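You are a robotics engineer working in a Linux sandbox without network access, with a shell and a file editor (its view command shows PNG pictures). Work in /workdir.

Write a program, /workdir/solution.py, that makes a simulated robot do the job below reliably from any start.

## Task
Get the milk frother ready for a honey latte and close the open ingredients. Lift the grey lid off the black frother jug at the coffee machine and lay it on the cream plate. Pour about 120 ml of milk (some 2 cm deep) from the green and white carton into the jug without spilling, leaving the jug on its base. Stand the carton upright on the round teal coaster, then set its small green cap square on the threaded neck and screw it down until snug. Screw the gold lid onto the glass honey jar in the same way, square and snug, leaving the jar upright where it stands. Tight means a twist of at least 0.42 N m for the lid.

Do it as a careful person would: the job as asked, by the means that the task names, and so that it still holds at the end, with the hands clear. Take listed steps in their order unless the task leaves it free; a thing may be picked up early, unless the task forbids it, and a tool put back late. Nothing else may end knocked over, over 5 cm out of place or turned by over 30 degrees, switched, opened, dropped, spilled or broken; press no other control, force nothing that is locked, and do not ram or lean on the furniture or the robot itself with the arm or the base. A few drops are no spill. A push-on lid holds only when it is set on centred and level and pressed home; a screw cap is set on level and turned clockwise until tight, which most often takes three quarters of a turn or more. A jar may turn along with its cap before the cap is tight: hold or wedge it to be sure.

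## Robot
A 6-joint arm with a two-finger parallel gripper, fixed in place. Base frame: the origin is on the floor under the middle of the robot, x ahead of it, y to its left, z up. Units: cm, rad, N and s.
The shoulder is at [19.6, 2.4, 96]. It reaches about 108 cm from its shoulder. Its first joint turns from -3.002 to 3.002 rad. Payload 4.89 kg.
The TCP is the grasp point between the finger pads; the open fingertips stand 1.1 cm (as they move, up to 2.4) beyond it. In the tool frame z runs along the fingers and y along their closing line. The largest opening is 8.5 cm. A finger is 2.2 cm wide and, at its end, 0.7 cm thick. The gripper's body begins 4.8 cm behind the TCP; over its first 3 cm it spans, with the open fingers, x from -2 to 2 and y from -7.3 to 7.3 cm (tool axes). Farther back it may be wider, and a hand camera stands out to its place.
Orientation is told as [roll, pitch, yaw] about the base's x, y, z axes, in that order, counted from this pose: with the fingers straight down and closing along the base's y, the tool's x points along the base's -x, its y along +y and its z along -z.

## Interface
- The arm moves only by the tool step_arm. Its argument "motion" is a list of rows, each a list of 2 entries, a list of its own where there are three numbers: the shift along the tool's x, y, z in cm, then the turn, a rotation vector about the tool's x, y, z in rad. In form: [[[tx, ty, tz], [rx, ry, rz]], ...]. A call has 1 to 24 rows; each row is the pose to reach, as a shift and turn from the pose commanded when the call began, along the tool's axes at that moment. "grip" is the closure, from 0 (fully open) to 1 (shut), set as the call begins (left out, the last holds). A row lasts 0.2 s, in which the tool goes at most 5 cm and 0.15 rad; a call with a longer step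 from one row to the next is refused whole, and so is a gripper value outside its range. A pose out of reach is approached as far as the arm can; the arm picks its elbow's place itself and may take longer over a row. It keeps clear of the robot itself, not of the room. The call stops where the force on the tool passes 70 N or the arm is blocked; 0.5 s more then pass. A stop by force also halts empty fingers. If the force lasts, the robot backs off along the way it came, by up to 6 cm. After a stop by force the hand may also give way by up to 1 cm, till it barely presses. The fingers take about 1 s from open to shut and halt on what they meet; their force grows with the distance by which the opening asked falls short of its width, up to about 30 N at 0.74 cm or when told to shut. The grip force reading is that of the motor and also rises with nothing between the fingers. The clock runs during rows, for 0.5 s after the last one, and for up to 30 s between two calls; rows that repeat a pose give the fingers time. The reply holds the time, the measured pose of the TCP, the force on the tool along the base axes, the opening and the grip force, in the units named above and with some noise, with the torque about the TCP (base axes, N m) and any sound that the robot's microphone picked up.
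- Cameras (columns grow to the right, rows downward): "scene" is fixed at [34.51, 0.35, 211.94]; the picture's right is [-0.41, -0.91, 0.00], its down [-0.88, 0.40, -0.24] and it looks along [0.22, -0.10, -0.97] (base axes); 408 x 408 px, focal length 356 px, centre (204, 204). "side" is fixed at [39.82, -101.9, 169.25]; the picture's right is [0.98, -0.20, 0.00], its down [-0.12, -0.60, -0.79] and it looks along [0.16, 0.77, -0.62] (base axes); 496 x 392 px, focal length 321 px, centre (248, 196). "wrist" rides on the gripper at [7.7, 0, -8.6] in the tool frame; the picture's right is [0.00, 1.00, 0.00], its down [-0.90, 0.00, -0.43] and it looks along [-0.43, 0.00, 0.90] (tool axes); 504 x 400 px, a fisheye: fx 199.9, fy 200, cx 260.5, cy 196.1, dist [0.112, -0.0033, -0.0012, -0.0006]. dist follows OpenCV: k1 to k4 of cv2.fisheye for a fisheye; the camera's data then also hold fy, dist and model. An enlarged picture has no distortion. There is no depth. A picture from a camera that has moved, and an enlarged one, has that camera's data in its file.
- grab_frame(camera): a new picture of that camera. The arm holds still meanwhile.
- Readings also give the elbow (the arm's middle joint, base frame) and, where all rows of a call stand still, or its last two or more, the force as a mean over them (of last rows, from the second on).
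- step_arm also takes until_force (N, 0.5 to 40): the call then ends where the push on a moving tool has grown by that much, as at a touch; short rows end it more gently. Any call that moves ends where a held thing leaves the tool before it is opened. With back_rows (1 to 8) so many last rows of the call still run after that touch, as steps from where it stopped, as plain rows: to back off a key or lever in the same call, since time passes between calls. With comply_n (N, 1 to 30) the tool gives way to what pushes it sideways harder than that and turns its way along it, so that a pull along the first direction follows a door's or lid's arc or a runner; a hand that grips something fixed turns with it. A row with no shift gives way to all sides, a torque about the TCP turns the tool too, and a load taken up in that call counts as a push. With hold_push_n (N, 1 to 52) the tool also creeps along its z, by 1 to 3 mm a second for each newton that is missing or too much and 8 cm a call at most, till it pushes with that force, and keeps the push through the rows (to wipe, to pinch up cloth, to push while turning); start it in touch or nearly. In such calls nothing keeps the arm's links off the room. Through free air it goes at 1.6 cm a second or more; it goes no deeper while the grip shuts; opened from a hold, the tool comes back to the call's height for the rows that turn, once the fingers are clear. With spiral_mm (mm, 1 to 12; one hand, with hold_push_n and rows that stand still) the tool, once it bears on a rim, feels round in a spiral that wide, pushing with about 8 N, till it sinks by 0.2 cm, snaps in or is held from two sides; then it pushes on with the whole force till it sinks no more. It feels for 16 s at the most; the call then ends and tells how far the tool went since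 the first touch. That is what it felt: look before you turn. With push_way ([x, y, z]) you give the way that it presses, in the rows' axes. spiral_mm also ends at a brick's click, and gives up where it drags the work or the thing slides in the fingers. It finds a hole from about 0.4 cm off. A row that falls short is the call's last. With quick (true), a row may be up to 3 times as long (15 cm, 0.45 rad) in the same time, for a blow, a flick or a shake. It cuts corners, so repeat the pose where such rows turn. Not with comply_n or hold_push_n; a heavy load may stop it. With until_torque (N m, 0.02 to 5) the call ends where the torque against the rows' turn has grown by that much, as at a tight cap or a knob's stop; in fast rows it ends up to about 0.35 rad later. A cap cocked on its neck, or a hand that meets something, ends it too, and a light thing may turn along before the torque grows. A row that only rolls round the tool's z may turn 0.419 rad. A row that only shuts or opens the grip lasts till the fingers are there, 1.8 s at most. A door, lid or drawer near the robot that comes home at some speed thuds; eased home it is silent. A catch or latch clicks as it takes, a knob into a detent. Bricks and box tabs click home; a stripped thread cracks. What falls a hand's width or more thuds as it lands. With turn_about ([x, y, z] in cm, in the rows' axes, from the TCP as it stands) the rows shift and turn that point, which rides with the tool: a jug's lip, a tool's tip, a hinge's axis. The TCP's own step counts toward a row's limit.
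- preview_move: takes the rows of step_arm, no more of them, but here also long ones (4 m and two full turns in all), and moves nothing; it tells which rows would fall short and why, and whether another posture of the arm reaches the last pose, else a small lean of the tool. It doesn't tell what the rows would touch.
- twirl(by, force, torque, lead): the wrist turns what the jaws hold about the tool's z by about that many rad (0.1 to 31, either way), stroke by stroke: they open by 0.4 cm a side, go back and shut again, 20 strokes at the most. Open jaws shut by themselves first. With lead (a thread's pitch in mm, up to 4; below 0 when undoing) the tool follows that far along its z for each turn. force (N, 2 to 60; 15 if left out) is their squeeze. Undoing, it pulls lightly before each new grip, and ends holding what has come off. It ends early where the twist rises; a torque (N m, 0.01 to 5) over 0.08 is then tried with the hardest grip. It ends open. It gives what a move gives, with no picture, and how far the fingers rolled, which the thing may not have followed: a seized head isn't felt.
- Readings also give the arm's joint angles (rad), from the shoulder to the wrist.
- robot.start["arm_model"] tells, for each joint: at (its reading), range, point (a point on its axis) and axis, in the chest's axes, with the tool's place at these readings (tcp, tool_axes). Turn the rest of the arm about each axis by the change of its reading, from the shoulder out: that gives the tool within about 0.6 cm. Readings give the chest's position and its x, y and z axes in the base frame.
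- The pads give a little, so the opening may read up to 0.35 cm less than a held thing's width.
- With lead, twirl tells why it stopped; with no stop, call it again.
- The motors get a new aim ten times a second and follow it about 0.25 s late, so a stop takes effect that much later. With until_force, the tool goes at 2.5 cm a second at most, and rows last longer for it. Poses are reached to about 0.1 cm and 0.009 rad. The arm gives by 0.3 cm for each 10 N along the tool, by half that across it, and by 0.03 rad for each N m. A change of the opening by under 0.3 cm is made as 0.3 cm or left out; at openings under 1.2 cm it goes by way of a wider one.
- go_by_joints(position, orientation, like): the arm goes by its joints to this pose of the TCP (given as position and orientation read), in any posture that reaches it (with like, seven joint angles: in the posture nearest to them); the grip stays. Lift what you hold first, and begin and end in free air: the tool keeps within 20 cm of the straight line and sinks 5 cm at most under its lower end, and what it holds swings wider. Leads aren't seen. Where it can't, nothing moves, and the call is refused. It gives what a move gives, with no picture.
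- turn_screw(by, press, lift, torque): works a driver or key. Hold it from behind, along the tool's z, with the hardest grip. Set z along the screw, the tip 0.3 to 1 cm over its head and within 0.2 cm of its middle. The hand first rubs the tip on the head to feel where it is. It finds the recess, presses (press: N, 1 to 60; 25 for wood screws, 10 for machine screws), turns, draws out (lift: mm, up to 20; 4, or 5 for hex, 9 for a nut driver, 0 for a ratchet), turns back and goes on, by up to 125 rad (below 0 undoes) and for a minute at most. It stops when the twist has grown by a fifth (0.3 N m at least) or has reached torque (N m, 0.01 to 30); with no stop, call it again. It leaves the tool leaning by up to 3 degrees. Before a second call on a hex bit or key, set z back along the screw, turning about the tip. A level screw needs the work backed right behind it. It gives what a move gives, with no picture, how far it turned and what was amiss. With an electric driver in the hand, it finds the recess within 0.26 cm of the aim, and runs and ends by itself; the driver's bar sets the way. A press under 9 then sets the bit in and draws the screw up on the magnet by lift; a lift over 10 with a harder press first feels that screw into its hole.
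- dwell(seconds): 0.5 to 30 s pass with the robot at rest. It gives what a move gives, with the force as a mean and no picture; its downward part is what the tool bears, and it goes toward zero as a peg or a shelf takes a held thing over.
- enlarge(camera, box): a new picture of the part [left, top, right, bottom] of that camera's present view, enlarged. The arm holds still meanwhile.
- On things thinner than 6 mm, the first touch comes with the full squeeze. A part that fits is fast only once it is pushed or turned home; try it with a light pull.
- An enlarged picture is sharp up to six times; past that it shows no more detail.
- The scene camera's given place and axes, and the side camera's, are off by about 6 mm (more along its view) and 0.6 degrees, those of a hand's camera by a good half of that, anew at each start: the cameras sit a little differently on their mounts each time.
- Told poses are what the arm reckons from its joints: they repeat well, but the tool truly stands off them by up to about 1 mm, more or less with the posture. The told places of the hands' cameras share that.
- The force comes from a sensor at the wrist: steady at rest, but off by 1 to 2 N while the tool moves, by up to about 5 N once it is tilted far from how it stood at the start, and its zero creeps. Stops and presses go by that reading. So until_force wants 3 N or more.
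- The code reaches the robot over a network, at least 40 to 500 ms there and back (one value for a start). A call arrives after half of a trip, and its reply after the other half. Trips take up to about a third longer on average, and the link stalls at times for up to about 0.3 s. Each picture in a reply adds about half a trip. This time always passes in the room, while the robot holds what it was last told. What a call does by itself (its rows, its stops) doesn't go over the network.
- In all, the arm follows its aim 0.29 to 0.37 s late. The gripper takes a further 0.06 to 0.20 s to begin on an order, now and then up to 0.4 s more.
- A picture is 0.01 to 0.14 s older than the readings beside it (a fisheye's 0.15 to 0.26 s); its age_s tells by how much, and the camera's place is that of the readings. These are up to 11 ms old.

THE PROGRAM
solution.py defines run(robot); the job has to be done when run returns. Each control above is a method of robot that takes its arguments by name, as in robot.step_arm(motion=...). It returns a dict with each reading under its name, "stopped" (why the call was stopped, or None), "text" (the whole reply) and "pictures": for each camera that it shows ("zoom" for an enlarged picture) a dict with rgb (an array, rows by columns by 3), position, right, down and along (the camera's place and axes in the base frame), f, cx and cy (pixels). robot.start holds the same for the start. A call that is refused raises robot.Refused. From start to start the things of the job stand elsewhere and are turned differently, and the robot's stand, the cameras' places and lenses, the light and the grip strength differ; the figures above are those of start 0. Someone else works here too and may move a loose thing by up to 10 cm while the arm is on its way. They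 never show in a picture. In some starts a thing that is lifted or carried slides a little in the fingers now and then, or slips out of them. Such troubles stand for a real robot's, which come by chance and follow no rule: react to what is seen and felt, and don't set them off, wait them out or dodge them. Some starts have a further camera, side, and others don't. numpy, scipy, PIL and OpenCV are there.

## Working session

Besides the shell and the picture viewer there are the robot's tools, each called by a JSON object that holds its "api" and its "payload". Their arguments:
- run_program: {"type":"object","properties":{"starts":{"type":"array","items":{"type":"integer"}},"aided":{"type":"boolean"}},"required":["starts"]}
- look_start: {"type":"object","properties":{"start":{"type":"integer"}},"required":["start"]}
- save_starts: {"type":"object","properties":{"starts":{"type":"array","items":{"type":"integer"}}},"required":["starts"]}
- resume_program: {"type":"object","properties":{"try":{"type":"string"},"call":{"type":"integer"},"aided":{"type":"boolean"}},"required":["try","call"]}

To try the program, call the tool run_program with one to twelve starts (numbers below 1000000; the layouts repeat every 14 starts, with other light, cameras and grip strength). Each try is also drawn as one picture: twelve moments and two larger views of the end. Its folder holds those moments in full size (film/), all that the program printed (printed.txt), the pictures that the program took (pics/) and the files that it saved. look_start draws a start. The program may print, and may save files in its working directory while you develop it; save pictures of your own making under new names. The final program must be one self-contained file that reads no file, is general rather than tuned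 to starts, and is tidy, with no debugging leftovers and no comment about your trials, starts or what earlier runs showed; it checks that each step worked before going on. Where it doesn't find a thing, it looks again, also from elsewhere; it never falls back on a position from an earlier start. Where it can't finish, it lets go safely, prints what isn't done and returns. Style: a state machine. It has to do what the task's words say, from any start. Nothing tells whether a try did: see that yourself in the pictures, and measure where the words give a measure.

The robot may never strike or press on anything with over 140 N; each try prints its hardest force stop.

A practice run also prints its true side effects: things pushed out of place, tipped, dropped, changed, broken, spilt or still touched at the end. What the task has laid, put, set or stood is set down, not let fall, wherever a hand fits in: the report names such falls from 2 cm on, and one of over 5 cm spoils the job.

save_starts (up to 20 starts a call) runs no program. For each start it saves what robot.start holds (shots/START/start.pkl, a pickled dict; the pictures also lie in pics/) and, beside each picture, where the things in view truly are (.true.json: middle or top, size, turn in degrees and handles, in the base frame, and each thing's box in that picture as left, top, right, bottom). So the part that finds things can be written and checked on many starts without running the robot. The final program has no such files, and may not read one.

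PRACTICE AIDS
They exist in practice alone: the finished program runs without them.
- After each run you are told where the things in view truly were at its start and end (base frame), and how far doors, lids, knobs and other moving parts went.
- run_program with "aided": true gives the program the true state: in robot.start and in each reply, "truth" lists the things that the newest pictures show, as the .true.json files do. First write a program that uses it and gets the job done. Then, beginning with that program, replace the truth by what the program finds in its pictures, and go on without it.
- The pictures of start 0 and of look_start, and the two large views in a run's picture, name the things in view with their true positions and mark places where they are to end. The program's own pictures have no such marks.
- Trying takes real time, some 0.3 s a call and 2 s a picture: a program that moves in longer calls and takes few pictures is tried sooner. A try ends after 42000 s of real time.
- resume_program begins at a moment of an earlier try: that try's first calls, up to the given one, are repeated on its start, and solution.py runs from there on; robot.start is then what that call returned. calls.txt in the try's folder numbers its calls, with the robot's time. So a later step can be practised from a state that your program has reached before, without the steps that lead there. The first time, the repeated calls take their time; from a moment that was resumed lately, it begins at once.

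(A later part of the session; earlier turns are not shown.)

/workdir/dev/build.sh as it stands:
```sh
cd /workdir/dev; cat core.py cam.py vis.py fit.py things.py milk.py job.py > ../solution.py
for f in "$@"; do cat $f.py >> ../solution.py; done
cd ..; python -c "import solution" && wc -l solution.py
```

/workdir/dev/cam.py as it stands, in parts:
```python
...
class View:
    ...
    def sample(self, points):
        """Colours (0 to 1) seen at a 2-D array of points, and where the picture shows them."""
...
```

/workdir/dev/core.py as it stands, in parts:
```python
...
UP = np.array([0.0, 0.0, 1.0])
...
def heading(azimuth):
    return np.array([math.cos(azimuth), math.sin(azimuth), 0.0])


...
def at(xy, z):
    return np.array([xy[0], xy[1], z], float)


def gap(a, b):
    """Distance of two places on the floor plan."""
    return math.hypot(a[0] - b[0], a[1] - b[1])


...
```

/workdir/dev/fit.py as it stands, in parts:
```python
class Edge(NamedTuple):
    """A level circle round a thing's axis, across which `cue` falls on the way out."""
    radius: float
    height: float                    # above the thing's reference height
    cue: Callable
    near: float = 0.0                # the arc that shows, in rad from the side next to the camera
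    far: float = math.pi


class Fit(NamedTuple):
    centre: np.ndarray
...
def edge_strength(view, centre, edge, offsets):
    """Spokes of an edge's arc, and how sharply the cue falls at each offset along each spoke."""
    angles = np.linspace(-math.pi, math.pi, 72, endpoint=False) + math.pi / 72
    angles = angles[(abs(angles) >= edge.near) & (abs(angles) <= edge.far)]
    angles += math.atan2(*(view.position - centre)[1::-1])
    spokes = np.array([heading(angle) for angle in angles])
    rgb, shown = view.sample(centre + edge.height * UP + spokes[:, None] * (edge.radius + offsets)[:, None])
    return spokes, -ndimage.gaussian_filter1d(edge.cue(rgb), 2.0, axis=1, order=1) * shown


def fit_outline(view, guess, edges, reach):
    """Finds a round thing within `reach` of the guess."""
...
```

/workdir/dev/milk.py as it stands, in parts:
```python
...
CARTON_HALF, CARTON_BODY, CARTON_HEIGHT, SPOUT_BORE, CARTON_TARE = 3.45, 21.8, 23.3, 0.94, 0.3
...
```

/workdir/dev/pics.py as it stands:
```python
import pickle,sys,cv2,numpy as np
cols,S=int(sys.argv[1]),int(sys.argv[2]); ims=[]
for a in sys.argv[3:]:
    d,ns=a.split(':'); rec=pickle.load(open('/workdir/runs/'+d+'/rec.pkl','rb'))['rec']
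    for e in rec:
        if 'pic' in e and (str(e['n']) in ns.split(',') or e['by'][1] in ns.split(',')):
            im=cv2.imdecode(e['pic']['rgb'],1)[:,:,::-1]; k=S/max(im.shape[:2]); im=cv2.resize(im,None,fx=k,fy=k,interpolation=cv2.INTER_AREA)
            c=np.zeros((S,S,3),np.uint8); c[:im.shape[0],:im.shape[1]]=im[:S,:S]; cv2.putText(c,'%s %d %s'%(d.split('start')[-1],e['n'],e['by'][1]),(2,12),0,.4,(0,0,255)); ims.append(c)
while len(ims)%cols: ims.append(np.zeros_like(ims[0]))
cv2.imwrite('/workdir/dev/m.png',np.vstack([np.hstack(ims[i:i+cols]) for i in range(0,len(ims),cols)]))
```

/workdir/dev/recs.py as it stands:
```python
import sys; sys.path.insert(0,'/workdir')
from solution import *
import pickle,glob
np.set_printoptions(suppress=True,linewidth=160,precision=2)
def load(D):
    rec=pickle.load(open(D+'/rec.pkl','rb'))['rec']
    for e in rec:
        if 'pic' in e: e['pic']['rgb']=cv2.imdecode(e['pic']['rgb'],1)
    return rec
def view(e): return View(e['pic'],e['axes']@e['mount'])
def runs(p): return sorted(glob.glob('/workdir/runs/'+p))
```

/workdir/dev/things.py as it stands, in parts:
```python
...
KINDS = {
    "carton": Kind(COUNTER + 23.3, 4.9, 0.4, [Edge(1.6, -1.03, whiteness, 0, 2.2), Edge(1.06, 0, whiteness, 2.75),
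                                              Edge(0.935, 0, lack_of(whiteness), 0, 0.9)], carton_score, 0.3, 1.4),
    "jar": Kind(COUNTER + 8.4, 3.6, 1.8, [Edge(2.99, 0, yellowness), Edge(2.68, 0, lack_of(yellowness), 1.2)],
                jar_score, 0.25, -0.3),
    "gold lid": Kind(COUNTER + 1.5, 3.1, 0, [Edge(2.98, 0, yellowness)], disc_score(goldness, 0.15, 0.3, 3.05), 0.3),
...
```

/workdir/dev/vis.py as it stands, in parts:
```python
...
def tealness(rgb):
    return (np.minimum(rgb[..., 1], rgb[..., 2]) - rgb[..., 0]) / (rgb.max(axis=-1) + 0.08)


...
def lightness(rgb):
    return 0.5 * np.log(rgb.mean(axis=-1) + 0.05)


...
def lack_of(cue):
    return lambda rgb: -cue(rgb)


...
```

```bash
cd /workdir/dev; cat > t16.py <<'EOF'
from recs import *
def face_support(view, foot, azimuth):
    ahead, side = heading(azimuth), heading(azimuth + math.pi / 2)
    across, height = np.meshgrid(np.arange(-0.8, 0.81, 0.08), np.arange(1.0, 20.0, 0.25))
    shares = []
    for way in (-1, 1):
        rgb, _ = view.sample(foot - CARTON_HALF * ahead + way * (CARTON_HALF + across[..., None]) * side + height[..., None] * UP)
        change = np.linalg.norm(ndimage.gaussian_filter1d(np.log(rgb + 0.05), 1.0, axis=1, order=1), axis=2)
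        shares.append(np.mean(abs(across[0, change.argmax(axis=1)]+0.05) < 0.3))
    return min(shares)
rng=np.random.default_rng(0)
for D in runs('01[35]*'):
    rec=load(D)
    e=[e for e in rec if e['call']=='grab_frame' and e['by'][1]=='take_carton'][0]
    v=view(e); A=e['axes']; az=math.atan2(-A[0,1],A[1,1]); foot=e['places']['carton']-CARTON_HEIGHT*UP
    off=[face_support(v,foot+r*heading(a),az) for r in (2,4,7,10) for a in np.arange(0,6.2,0.5)]
    print(D[-7:],'%.2f'%face_support(v,foot,az),'side .3/.7',[round(face_support(v,foot+s*heading(az+1.57),az),2) for s in(-.7,-.3,.3,.7)],'moved',np.sort(off)[::-1][:4])
EOF
python t16.py
```

```text
_start0 0.75 side .3/.7 [np.float64(0.08), np.float64(0.16), np.float64(0.18), np.float64(0.07)] moved [0.54 0.53 0.47 0.46]
start11 0.88 side .3/.7 [np.float64(0.08), np.float64(0.05), np.float64(0.05), np.float64(0.04)] moved [0.51 0.5  0.46 0.46]
_start3 0.83 side .3/.7 [np.float64(0.01), np.float64(0.24), np.float64(0.0), np.float64(0.04)] moved [0.58 0.57 0.46 0.42]
_start4 0.78 side .3/.7 [np.float64(0.0), np.float64(0.14), np.float64(0.14), np.float64(0.03)] moved [0.51 0.43 0.42 0.41]
start28 0.78 side .3/.7 [np.float64(0.11), np.float64(0.22), np.float64(0.12), np.float64(0.05)] moved [0.58 0.58 0.45 0.45]
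start29 0.82 side .3/.7 [np.float64(0.09), np.float64(0.34), np.float64(0.0), np.float64(0.05)] moved [0.43 0.42 0.42 0.42]
start30 0.62 side .3/.7 [np.float64(0.05), np.float64(0.11), np.float64(0.17), np.float64(0.18)] moved [0.53 0.49 0.47 0.45]
start31 0.86 side .3/.7 [np.float64(0.12), np.float64(0.03), np.float64(0.22), np.float64(0.0)] moved [0.61 0.5  0.49 0.45]
start32 0.75 side .3/.7 [np.float64(0.01), np.float64(0.11), np.float64(0.17), np.float64(0.04)] moved [0.53 0.45 0.45 0.43]
start33 0.79 side .3/.7 [np.float64(0.09), np.float64(0.12), np.float64(0.38), np.float64(0.01)] moved [0.53 0.43 0.43 0.43]
start34 0.82 side .3/.7 [np.float64(0.0), np.float64(0.36), np.float64(0.25), np.float64(0.01)] moved [0.54 0.5  0.49 0.46]
start35 0.59 side .3/.7 [np.float64(0.08), np.float64(0.12), np.float64(0.12), np.float64(0.0)] moved [0.53 0.53 0.43 0.42]
start36 0.89 side .3/.7 [np.float64(0.0), np.float64(0.0), np.float64(0.2), np.float64(0.0)] moved [0.47 0.46 0.46 0.46]
start37 0.72 side .3/.7 [np.float64(0.08), np.float64(0.18), np.float64(0.08), np.float64(0.03)] moved [0.51 0.51 0.46 0.46]
```

```bash
cd /workdir/dev; cat > t16.py <<'EOF'
from recs import *
def face_support(view, foot, azimuth):
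    ahead, side = heading(azimuth), heading(azimuth + math.pi / 2)
    beyond = np.arange(-1.2, 1.21, 0.08)
    face = foot - CARTON_HALF * ahead + np.arange(1.0, 20.0, 0.25)[:, None, None] * UP
    crests = []
    for way in (-1, 1):
        rgb, _ = view.sample(face + way * (CARTON_HALF + beyond[:, None]) * side)
        change = np.linalg.norm(ndimage.gaussian_filter1d(np.log(rgb + 0.05), 1.0, axis=1, order=1), axis=2)
        profile = np.percentile(change, 25, axis=0)
        crests.append(profile[abs(beyond) < 0.4].max() / (np.median(profile) + 0.01))
    return min(crests)
rng=np.random.default_rng(0)
for D in runs('01[35]*'):
    rec=load(D)
    e=[e for e in rec if e['call']=='grab_frame' and e['by'][1]=='take_carton'][0]
    v=view(e); A=e['axes']; az=math.atan2(-A[0,1],A[1,1]); foot=e['places']['carton']-CARTON_HEIGHT*UP
    off=[face_support(v,foot+r*heading(a),az) for r in (2,4,7,10) for a in np.arange(0,6.2,0.5)]
    print(D[-7:],'%.2f'%face_support(v,foot,az),'side .3/.7',np.array([face_support(v,foot+s*heading(az+1.57),az) for s in(-.7,-.3,.3,.7)]),'moved',np.sort(off)[::-1][:5])
EOF
python t16.py
```

```text
_start0 4.69 side .3/.7 [0.39 3.75 3.22 0.46] moved [4.83 2.6  1.13 0.79 0.77]
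start11 6.87 side .3/.7 [0.41 2.52 3.81 0.85] moved [7.55 1.19 1.16 0.92 0.86]
_start3 4.85 side .3/.7 [1.04 4.93 1.84 0.72] moved [4.65 2.56 1.53 1.42 1.26]
_start4 3.29 side .3/.7 [0.56 1.53 3.08 0.47] moved [3.23 2.71 0.79 0.75 0.72]
start28 5.25 side .3/.7 [0.29 3.71 2.97 0.4 ] moved [4.2  1.81 0.89 0.8  0.75]
start29 6.26 side .3/.7 [0.32 5.32 1.36 1.61] moved [6.19 2.95 1.7  1.1  0.86]
start30 2.55 side .3/.7 [0.27 2.41 2.51 0.42] moved [2.47 0.99 0.82 0.79 0.74]
start31 6.72 side .3/.7 [0.8  1.63 7.03 0.44] moved [6.6  5.   2.56 1.19 1.19]
start32 4.66 side .3/.7 [0.63 1.67 3.82 0.63] moved [4.22 2.48 1.07 0.94 0.94]
start33 3.63 side .3/.7 [0.48 3.22 4.06 1.72] moved [2.81 0.94 0.86 0.86 0.72]
start34 5.12 side .3/.7 [0.65 4.59 4.58 1.37] moved [4.94 1.88 1.31 1.27 0.95]
start35 5.46 side .3/.7 [0.62 5.54 4.93 0.39] moved [4.45 2.52 1.28 1.21 1.19]
start36 8.70 side .3/.7 [0.71 2.13 9.19 0.81] moved [11.31  2.47  1.14  1.06  0.97]
start37 6.72 side .3/.7 [0.38 4.92 3.58 0.24] moved [6.17 0.99 0.98 0.75 0.65]
```

```bash
cd /workdir/dev; cat > t17.py <<'EOF'
from recs import *
sel=[]
for D in runs('01[35]*'):
    rec=load(D)
    for e in rec:
        if e['state']=='stand_carton' and e['call']=='enlarge':
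            v=view(e); t=at(e['truth']['coaster']['centre'],92.3); f=fit_outline(v,e['places']['coaster'],KINDS['coaster'].edges,1.5)
            print(D[-7:],e['n'],'sup %.2f g %.3f'%(f.support,f.growth),'err',(f.centre-t)[:2],'survey err',(e['places']['coaster']-t)[:2],'cam',v.position-t)
EOF
python t17.py; cd ..; python dev/pics.py 5 300 015_start28:56,60 015_start32:55,59 015_start35:55 015_start37:55 015_start30:36 015_start28:36 015_start29:36 015_start33:36
```

```text
start28 56 sup 0.49 g 0.002 err [0.42 0.04] survey err [0.05 0.58] cam [-25.55   9.36  15.04]
start28 57 sup 0.49 g -0.000 err [0.4  0.05] survey err [0.05 0.58] cam [-25.55   9.36  15.04]
start28 60 sup 0.84 g -0.026 err [0.1  0.04] survey err [0.05 0.58] cam [-24.71 -10.1   20.92]
start29 55 sup 0.84 g -0.039 err [ 0.22 -0.1 ] survey err [ 0.09 -0.06] cam [-25.75   5.59  14.95]
start30 56 sup 0.79 g -0.039 err [-0.06 -0.06] survey err [-0.05 -0.1 ] cam [-24.75   9.1   15.1 ]
start31 57 sup 0.86 g -0.041 err [ 0.02 -0.  ] survey err [0.01 0.08] cam [-26.79   2.77  15.15]
start32 55 sup 0.49 g -0.007 err [ 0.47 -0.08] survey err [-0.29  0.39] cam [-26.12   7.59  15.15]
start32 56 sup 0.50 g -0.009 err [ 0.46 -0.08] survey err [-0.29  0.39] cam [-26.11   7.59  15.15]
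start32 59 sup 0.84 g -0.030 err [ 0.03 -0.01] survey err [-0.29  0.39] cam [-24.31 -11.27  21.17]
start33 56 sup 0.81 g -0.041 err [ 0.06 -0.12] survey err [-0.38 -0.67] cam [-24.57   8.89  15.32]
start35 55 sup 0.74 g -0.037 err [ 0.23 -0.05] survey err [-0.14 -0.04] cam [-26.48   3.61  15.18]
start37 55 sup 0.79 g -0.031 err [0.41 0.06] survey err [-0.29  0.05] cam [-26.21   4.51  15.22]
```

View /workdir/dev/m.png

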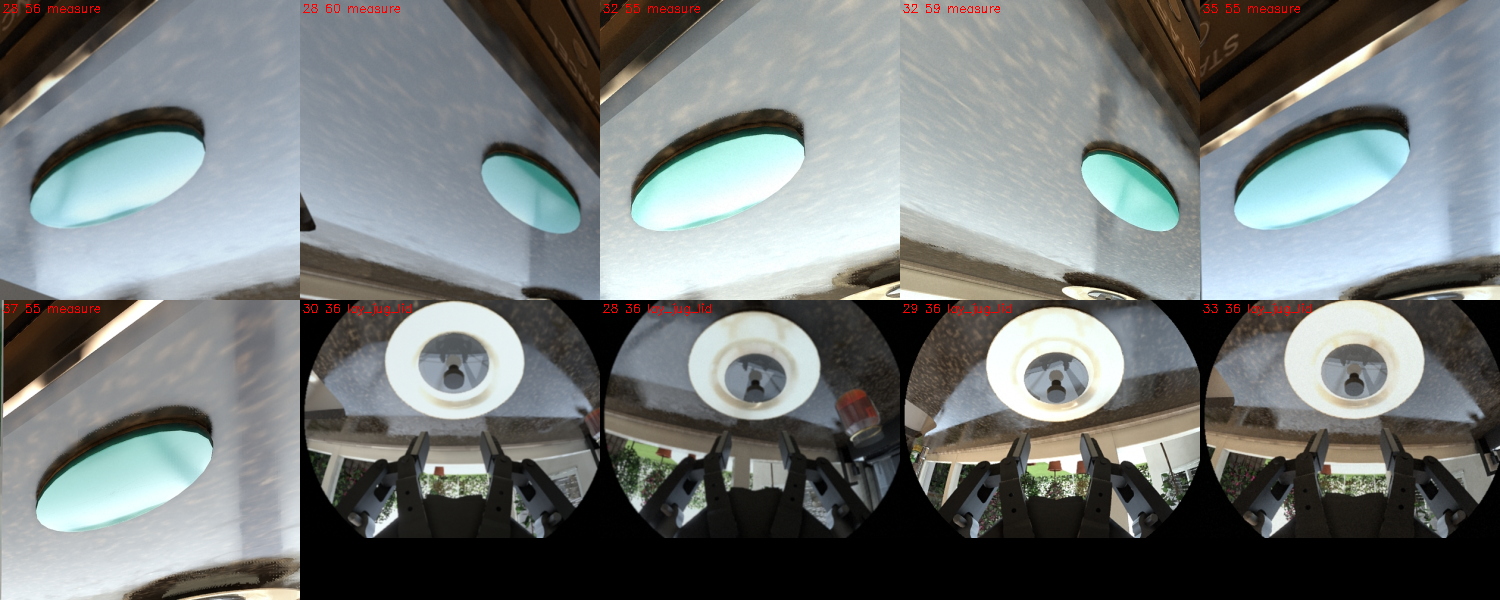

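```bash
cd /workdir/dev; python - <<'EOF'
import re
s=open('fit.py').read()
s=s.replace('''    far: float = math.pi

''','''    far: float = math.pi
    either: bool = False             # the cue may as well rise

''',1)
s=s.replace('''    return spokes, -ndimage.gaussian_filter1d(edge.cue(rgb), 2.0, axis=1, order=1) * shown
''','''    fall = -ndimage.gaussian_filter1d(edge.cue(rgb), 2.0, axis=1, order=1) * shown
    return spokes, abs(fall) if edge.either else fall
''')
open('fit.py','w').write(s)
EOF
sh build.sh >/dev/null; cat > t17.py <<'EOF'
from recs import *
def mint(rgb): return tealness(rgb)+lightness(rgb)
opts={'old':KINDS['coaster'].edges,'mint':[Edge(4.9,0,mint)],'mint2':[Edge(4.9,0,mint,1.5),Edge(4.9,-0.2,mint,0,1.5)]}
lid={'old':KINDS['jug lid'].edges,'either':[Edge(4.58,0,lightness,either=True),KINDS['jug lid'].edges[1]],'rev':[Edge(4.58,0,lack_of(lightness)),KINDS['jug lid'].edges[1]]}
R=collections.defaultdict(list)
for D in runs('015*'):
    rec=load(D)
    for e in rec:
        if e['state']=='stand_carton' and e['call']=='enlarge':
            v=view(e); t=at(e['truth']['coaster']['centre'],92.3)
            for k,ed in opts.items(): f=fit_outline(v,t+[.5,.4,0],ed,1.5); R['side',k].append((f.support,f.growth,gap(f.centre,t)))
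        if e['n']==2:
            v=view(e); t=at(e['truth']['coaster']['centre'],92.3)
            for k,ed in opts.items(): f=fit_outline(v,t+[.5,.4,0],ed,1.5); R['survey',k].append((f.support,f.growth,gap(f.centre,t)))
        if e['state']=='take_jug_lid' and e['call']=='enlarge':
            v=view(e); t=at(e['truth']['frother lid']['centre'],117)
            for k,ed in lid.items(): f=fit_outline(v,t+[.5,.4,0],ed,1.5); R['onjug',k].append((f.support,f.growth,gap(f.centre,t)))
        if e['state']=='lay_jug_lid' and 'pic' in e and e['by'][1]=='lay_jug_lid':
            v=view(e); t=np.array(e['truth']['frother lid']['centre'])-UP
            for k,ed in lid.items(): f=fit_outline(v,t+[.5,.4,0],ed,2.5); R['onplate',k].append((f.support,f.growth,gap(f.centre,t)))
            f=fit_outline(v,e['places']['plate'],KINDS['plate'].edges,2.5); R['plate',''].append((f.support,f.growth,gap(f.centre,e['truth']['side plate']['centre'])))
for k,a in sorted(R.items()):
    a=np.array(a); print(k,'sup min %.2f mean %.2f growth %.3f err mean %.2f max %.2f'%(a[:,0].min(),a[:,0].mean(),a[:,1].mean(),a[:,2].mean(),a[:,2].max()))
EOF
python t17.py
```

```text
('onjug', 'either') sup min 0.82 mean 0.87 growth 0.009 err mean 0.08 max 0.11
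('onjug', 'old') sup min 0.81 mean 0.85 growth 0.008 err mean 0.08 max 0.11
('onjug', 'rev') sup min 0.20 mean 0.36 growth 0.013 err mean 0.37 max 1.14
('onplate', 'either') sup min 0.69 mean 0.92 growth 0.003 err mean 0.10 max 0.26
('onplate', 'old') sup min 0.19 mean 0.27 growth -0.002 err mean 0.47 max 0.69
('onplate', 'rev') sup min 0.69 mean 0.92 growth 0.003 err mean 0.10 max 0.26
('plate', '') sup min 1.00 mean 1.00 growth -0.004 err mean 0.09 max 0.24
('side', 'mint') sup min 0.93 mean 0.99 growth 0.009 err mean 0.25 max 0.40
('side', 'mint2') sup min 0.81 mean 0.91 growth 0.008 err mean 0.27 max 0.46
('side', 'old') sup min 0.49 mean 0.70 growth -0.024 err mean 0.26 max 0.47
('survey', 'mint') sup min 0.96 mean 0.99 growth 0.029 err mean 0.28 max 0.61
('survey', 'mint2') sup min 0.96 mean 0.99 growth 0.029 err mean 0.28 max 0.59
('survey', 'old') sup min 0.96 mean 1.00 growth 0.023 err mean 0.28 max 0.58
```

```bash
cd /workdir/dev; cat > t17.py <<'EOF'
from recs import *
for D in runs('015*'):
    rec=load(D)
    for e in rec:
        if 'pic' in e and e['by'][1] in('screw_cap','tighten_gold_lid'):
            n,k,h=('cap','cap',.45) if e['by'][1]=='screw_cap' else ('gold lid','gold',.75)
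            v=view(e); t=np.array(e['truth'][k]['centre'])+h*UP; f=fit_outline(v,e['places'][n],KINDS[n].edges,1.2)
            print(D[-2:],n,'sup %.2f g %.3f'%(f.support,f.growth),f.centre-t,t[2])
EOF
python t17.py; cd ..; python dev/pics.py 6 260 015_start28:screw_cap 015_start30:screw_cap,tighten_gold_lid 015_start31:screw_cap 015_start32:screw_cap,tighten_gold_lid 013_start0:check_milk 013_start11:check_milk 013_start3:check_milk; python - <<'EOF'
import pickle
for s in (0,11,3):
    d=pickle.load(open('/workdir/runs/013_start%d/rec.pkl'%s,'rb')); print(s,d['in_carton'],d['milk'])
    for e in d['rec']:
        if e['state']=='pour' and 'pic' not in e: print('  ',e['n'],e['by'][1],len(e['args'].get('motion',[])),e['reply']['clock'],e['reply'].get('mean force',e['reply']['wrist_force'])[2],round(e['reply']['orientation'][0],2),end=';')
    print()
EOF
```

```text
28 cap sup 0.50 g 0.000 [ 0.04 -0.04 -0.  ] 115.85000000000001
30 cap sup 0.59 g 0.006 [-0.13 -0.1  -0.23] 115.85000000000001
30 gold lid sup 1.00 g 0.015 [ 0.01 -0.24 -0.26] 101.65
31 cap sup 0.67 g -0.009 [-0.04  0.02  0.  ] 115.85000000000001
32 cap sup 0.50 g 0.012 [-0.01 -0.01 -0.  ] 115.85000000000001
32 gold lid sup 1.00 g -0.001 [-0.04 -0.01  0.07] 101.65
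33 cap sup 0.56 g 0.025 [-0.02 -0.1  -0.03] 115.85000000000001
0 828.7128712871287 156.2384838128602
   51 follow 12 107.3 -9.4 0.0;   53 follow 13 111.6 -9.3 -1.34;   54 follow 4 113.5 -9.0 -1.52;   55 pour 0 114.9 -8.44 -1.52;   56 pour 0 116.3 -7.99 -1.52;   57 pour 0 117.8 -7.74 -1.52;   58 follow 16 122.1 -8.1 -0.03;
11 819.8019801980198 162.79394467214118
   55 follow 11 92.0 -11.6 -0.0;   57 follow 13 95.4 -12.8 -1.36;   58 follow 4 97.0 -13.9 -1.52;   59 pour 0 98.0 -13.43 -1.52;   60 pour 0 99.1 -12.98 -1.52;   61 pour 0 100.2 -12.72 -1.52;   62 follow 16 104.2 -10.1 -0.02;
3 802.9702970297029 144.76642730911848
   55 follow 13 91.3 -8.1 0.0;   57 follow 14 95.1 -7.4 -1.39;   58 follow 3 96.4 -6.9 -1.53;   59 pour 0 97.5 -6.51 -1.53;   60 pour 0 98.6 -6.09 -1.53;   61 pour 0 99.7 -5.78 -1.53;   62 follow 17 103.8 -7.0 -0.02;
```

View /workdir/dev/m.png

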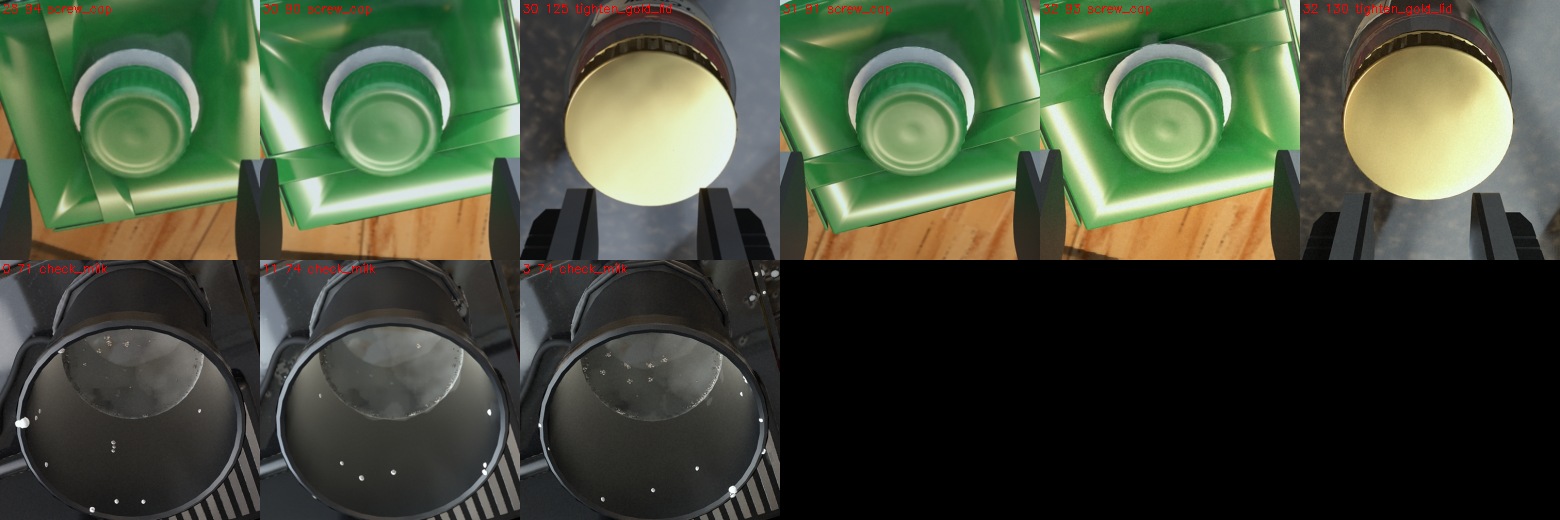

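```bash
cd /workdir && ls -la dev && wc -l dev/*.py && cat dev/build.sh
```

```text
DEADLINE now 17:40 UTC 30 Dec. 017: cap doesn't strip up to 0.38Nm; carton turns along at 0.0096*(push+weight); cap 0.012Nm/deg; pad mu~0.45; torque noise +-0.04
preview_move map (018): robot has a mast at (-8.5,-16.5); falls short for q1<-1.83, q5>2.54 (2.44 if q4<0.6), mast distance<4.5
total 1172
drwxr-xr-x 2 agent agent   4096 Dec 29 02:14 .
drwxr-xr-x 7 agent agent   4096 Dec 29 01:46 ..
-rw-r--r-- 1 agent agent    200 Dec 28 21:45 build.sh
-rw-r--r-- 1 agent agent   2242 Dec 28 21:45 cam.py
-rw-r--r-- 1 agent agent   2626 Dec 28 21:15 collect.py
-rw-r--r-- 1 agent agent  13429 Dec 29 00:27 core.py
-rw-r--r-- 1 agent agent   2970 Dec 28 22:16 debug.py
-rw-r--r-- 1 agent agent   1097 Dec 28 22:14 dump.py
-rw-r--r-- 1 agent agent   1483 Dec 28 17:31 e1.py
-rw-r--r-- 1 agent agent   1648 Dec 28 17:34 e2.py
-rw-r--r-- 1 agent agent   2055 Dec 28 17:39 e3.py
-rw-r--r-- 1 agent agent   2242 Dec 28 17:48 e4.py
-rw-r--r-- 1 agent agent   1596 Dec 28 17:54 e5.py
-rw-r--r-- 1 agent agent    755 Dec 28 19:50 e6.py
-rw-r--r-- 1 agent agent    926 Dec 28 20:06 e7.py
-rw-r--r-- 1 agent agent    819 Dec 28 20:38 e8.py
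-rw-r--r-- 1 agent agent    667 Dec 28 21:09 e9.py
-rw-r--r-- 1 agent agent   4103 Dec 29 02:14 fit.py
-rw-r--r-- 1 agent agent   1010 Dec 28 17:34 geo.py
-rw-r--r-- 1 agent agent  19381 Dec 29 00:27 job.py
-rw-r--r-- 1 agent agent   2921 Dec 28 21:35 layouts.pkl
-rw-r--r-- 1 agent agent   4011 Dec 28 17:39 lib0.py
-rw-r--r-- 1 agent agent 931966 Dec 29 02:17 m.png
-rw-r--r-- 1 agent agent   1365 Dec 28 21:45 milk.py
-rw-r--r-- 1 agent agent    554 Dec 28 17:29 mont.py
-rw-r--r-- 1 agent agent    288 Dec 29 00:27 nopour.py
-rw-r--r-- 1 agent agent    789 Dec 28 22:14 pics.py
-rw-r--r-- 1 agent agent    532 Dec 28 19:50 pourlib.py
-rw-r--r-- 1 agent agent    428 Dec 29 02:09 recs.py
-rw-r--r-- 1 agent agent   1209 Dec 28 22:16 resume.py
-rw-r--r-- 1 agent agent    771 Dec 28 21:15 showrec.py
-rw-r--r-- 1 agent agent    895 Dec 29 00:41 slide.py
-rw-r--r-- 1 agent agent   1097 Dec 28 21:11 t1.py
-rw-r--r-- 1 agent agent   1055 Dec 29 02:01 t10.py
-rw-r--r-- 1 agent agent   1025 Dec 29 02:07 t11.py
-rw-r--r-- 1 agent agent    970 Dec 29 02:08 t12.py
-rw-r--r-- 1 agent agent   1397 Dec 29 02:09 t13.py
-rw-r--r-- 1 agent agent   1236 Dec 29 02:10 t14.py
-rw-r--r-- 1 agent agent   1928 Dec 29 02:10 t15.py
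-rw-r--r-- 1 agent agent   1171 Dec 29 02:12 t16.py
-rw-r--r-- 1 agent agent    440 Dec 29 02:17 t17.py
-rw-r--r-- 1 agent agent    199 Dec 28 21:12 t2.py
-rw-r--r-- 1 agent agent   1349 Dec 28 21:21 t3.py
-rw-r--r-- 1 agent agent    855 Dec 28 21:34 t4.py
-rw-r--r-- 1 agent agent   2036 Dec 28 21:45 t5.py
-rw-r--r-- 1 agent agent    776 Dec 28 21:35 t6.py
-rw-r--r-- 1 agent agent   1185 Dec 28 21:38 t7.py
-rw-r--r-- 1 agent agent    745 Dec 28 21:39 t8.py
-rw-r--r-- 1 agent agent    942 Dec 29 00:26 t9.py
-rw-r--r-- 1 agent agent   4536 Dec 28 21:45 things.py
-rw-r--r-- 1 agent agent    658 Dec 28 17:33 tile.py
-rw-r--r-- 1 agent agent   1095 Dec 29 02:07 tplan.py
-rw-r--r-- 1 agent agent   4310 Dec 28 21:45 vis.py
-rw-r--r-- 1 agent agent    978 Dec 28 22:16 x1.py
-rw-r--r-- 1 agent agent    711 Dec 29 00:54 x2.py
-rw-r--r-- 1 agent agent    877 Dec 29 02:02 x3.py
    42 dev/cam.py
    47 dev/collect.py
   303 dev/core.py
    50 dev/debug.py
    12 dev/dump.py
    29 dev/e1.py
    29 dev/e2.py
    28 dev/e3.py
    35 dev/e4.py
    30 dev/e5.py
    18 dev/e6.py
    21 dev/e7.py
    14 dev/e8.py
     8 dev/e9.py
    80 dev/fit.py
    18 dev/geo.py
   404 dev/job.py
    74 dev/lib0.py
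    32 dev/milk.py
    11 dev/mont.py
     6 dev/nopour.py
    10 dev/pics.py
    12 dev/pourlib.py
    11 dev/recs.py
    20 dev/resume.py
    10 dev/showrec.py
    16 dev/slide.py
    15 dev/t1.py
    21 dev/t10.py
    18 dev/t11.py
    14 dev/t12.py
    22 dev/t13.py
    20 dev/t14.py
    33 dev/t15.py
    19 dev/t16.py
     8 dev/t17.py
     3 dev/t2.py
    18 dev/t3.py
    16 dev/t4.py
    35 dev/t5.py
    15 dev/t6.py
    18 dev/t7.py
    11 dev/t8.py
    17 dev/t9.py
    86 dev/things.py
    11 dev/tile.py
    18 dev/tplan.py
   116 dev/vis.py
    17 dev/x1.py
    10 dev/x2.py
    16 dev/x3.py
  1947 total
cd /workdir/dev; cat core.py cam.py vis.py fit.py things.py milk.py job.py > ../solution.py
for f in "$@"; do cat $f.py >> ../solution.py; done
cd ..; python -c "import solution" && wc -l solution.py
```

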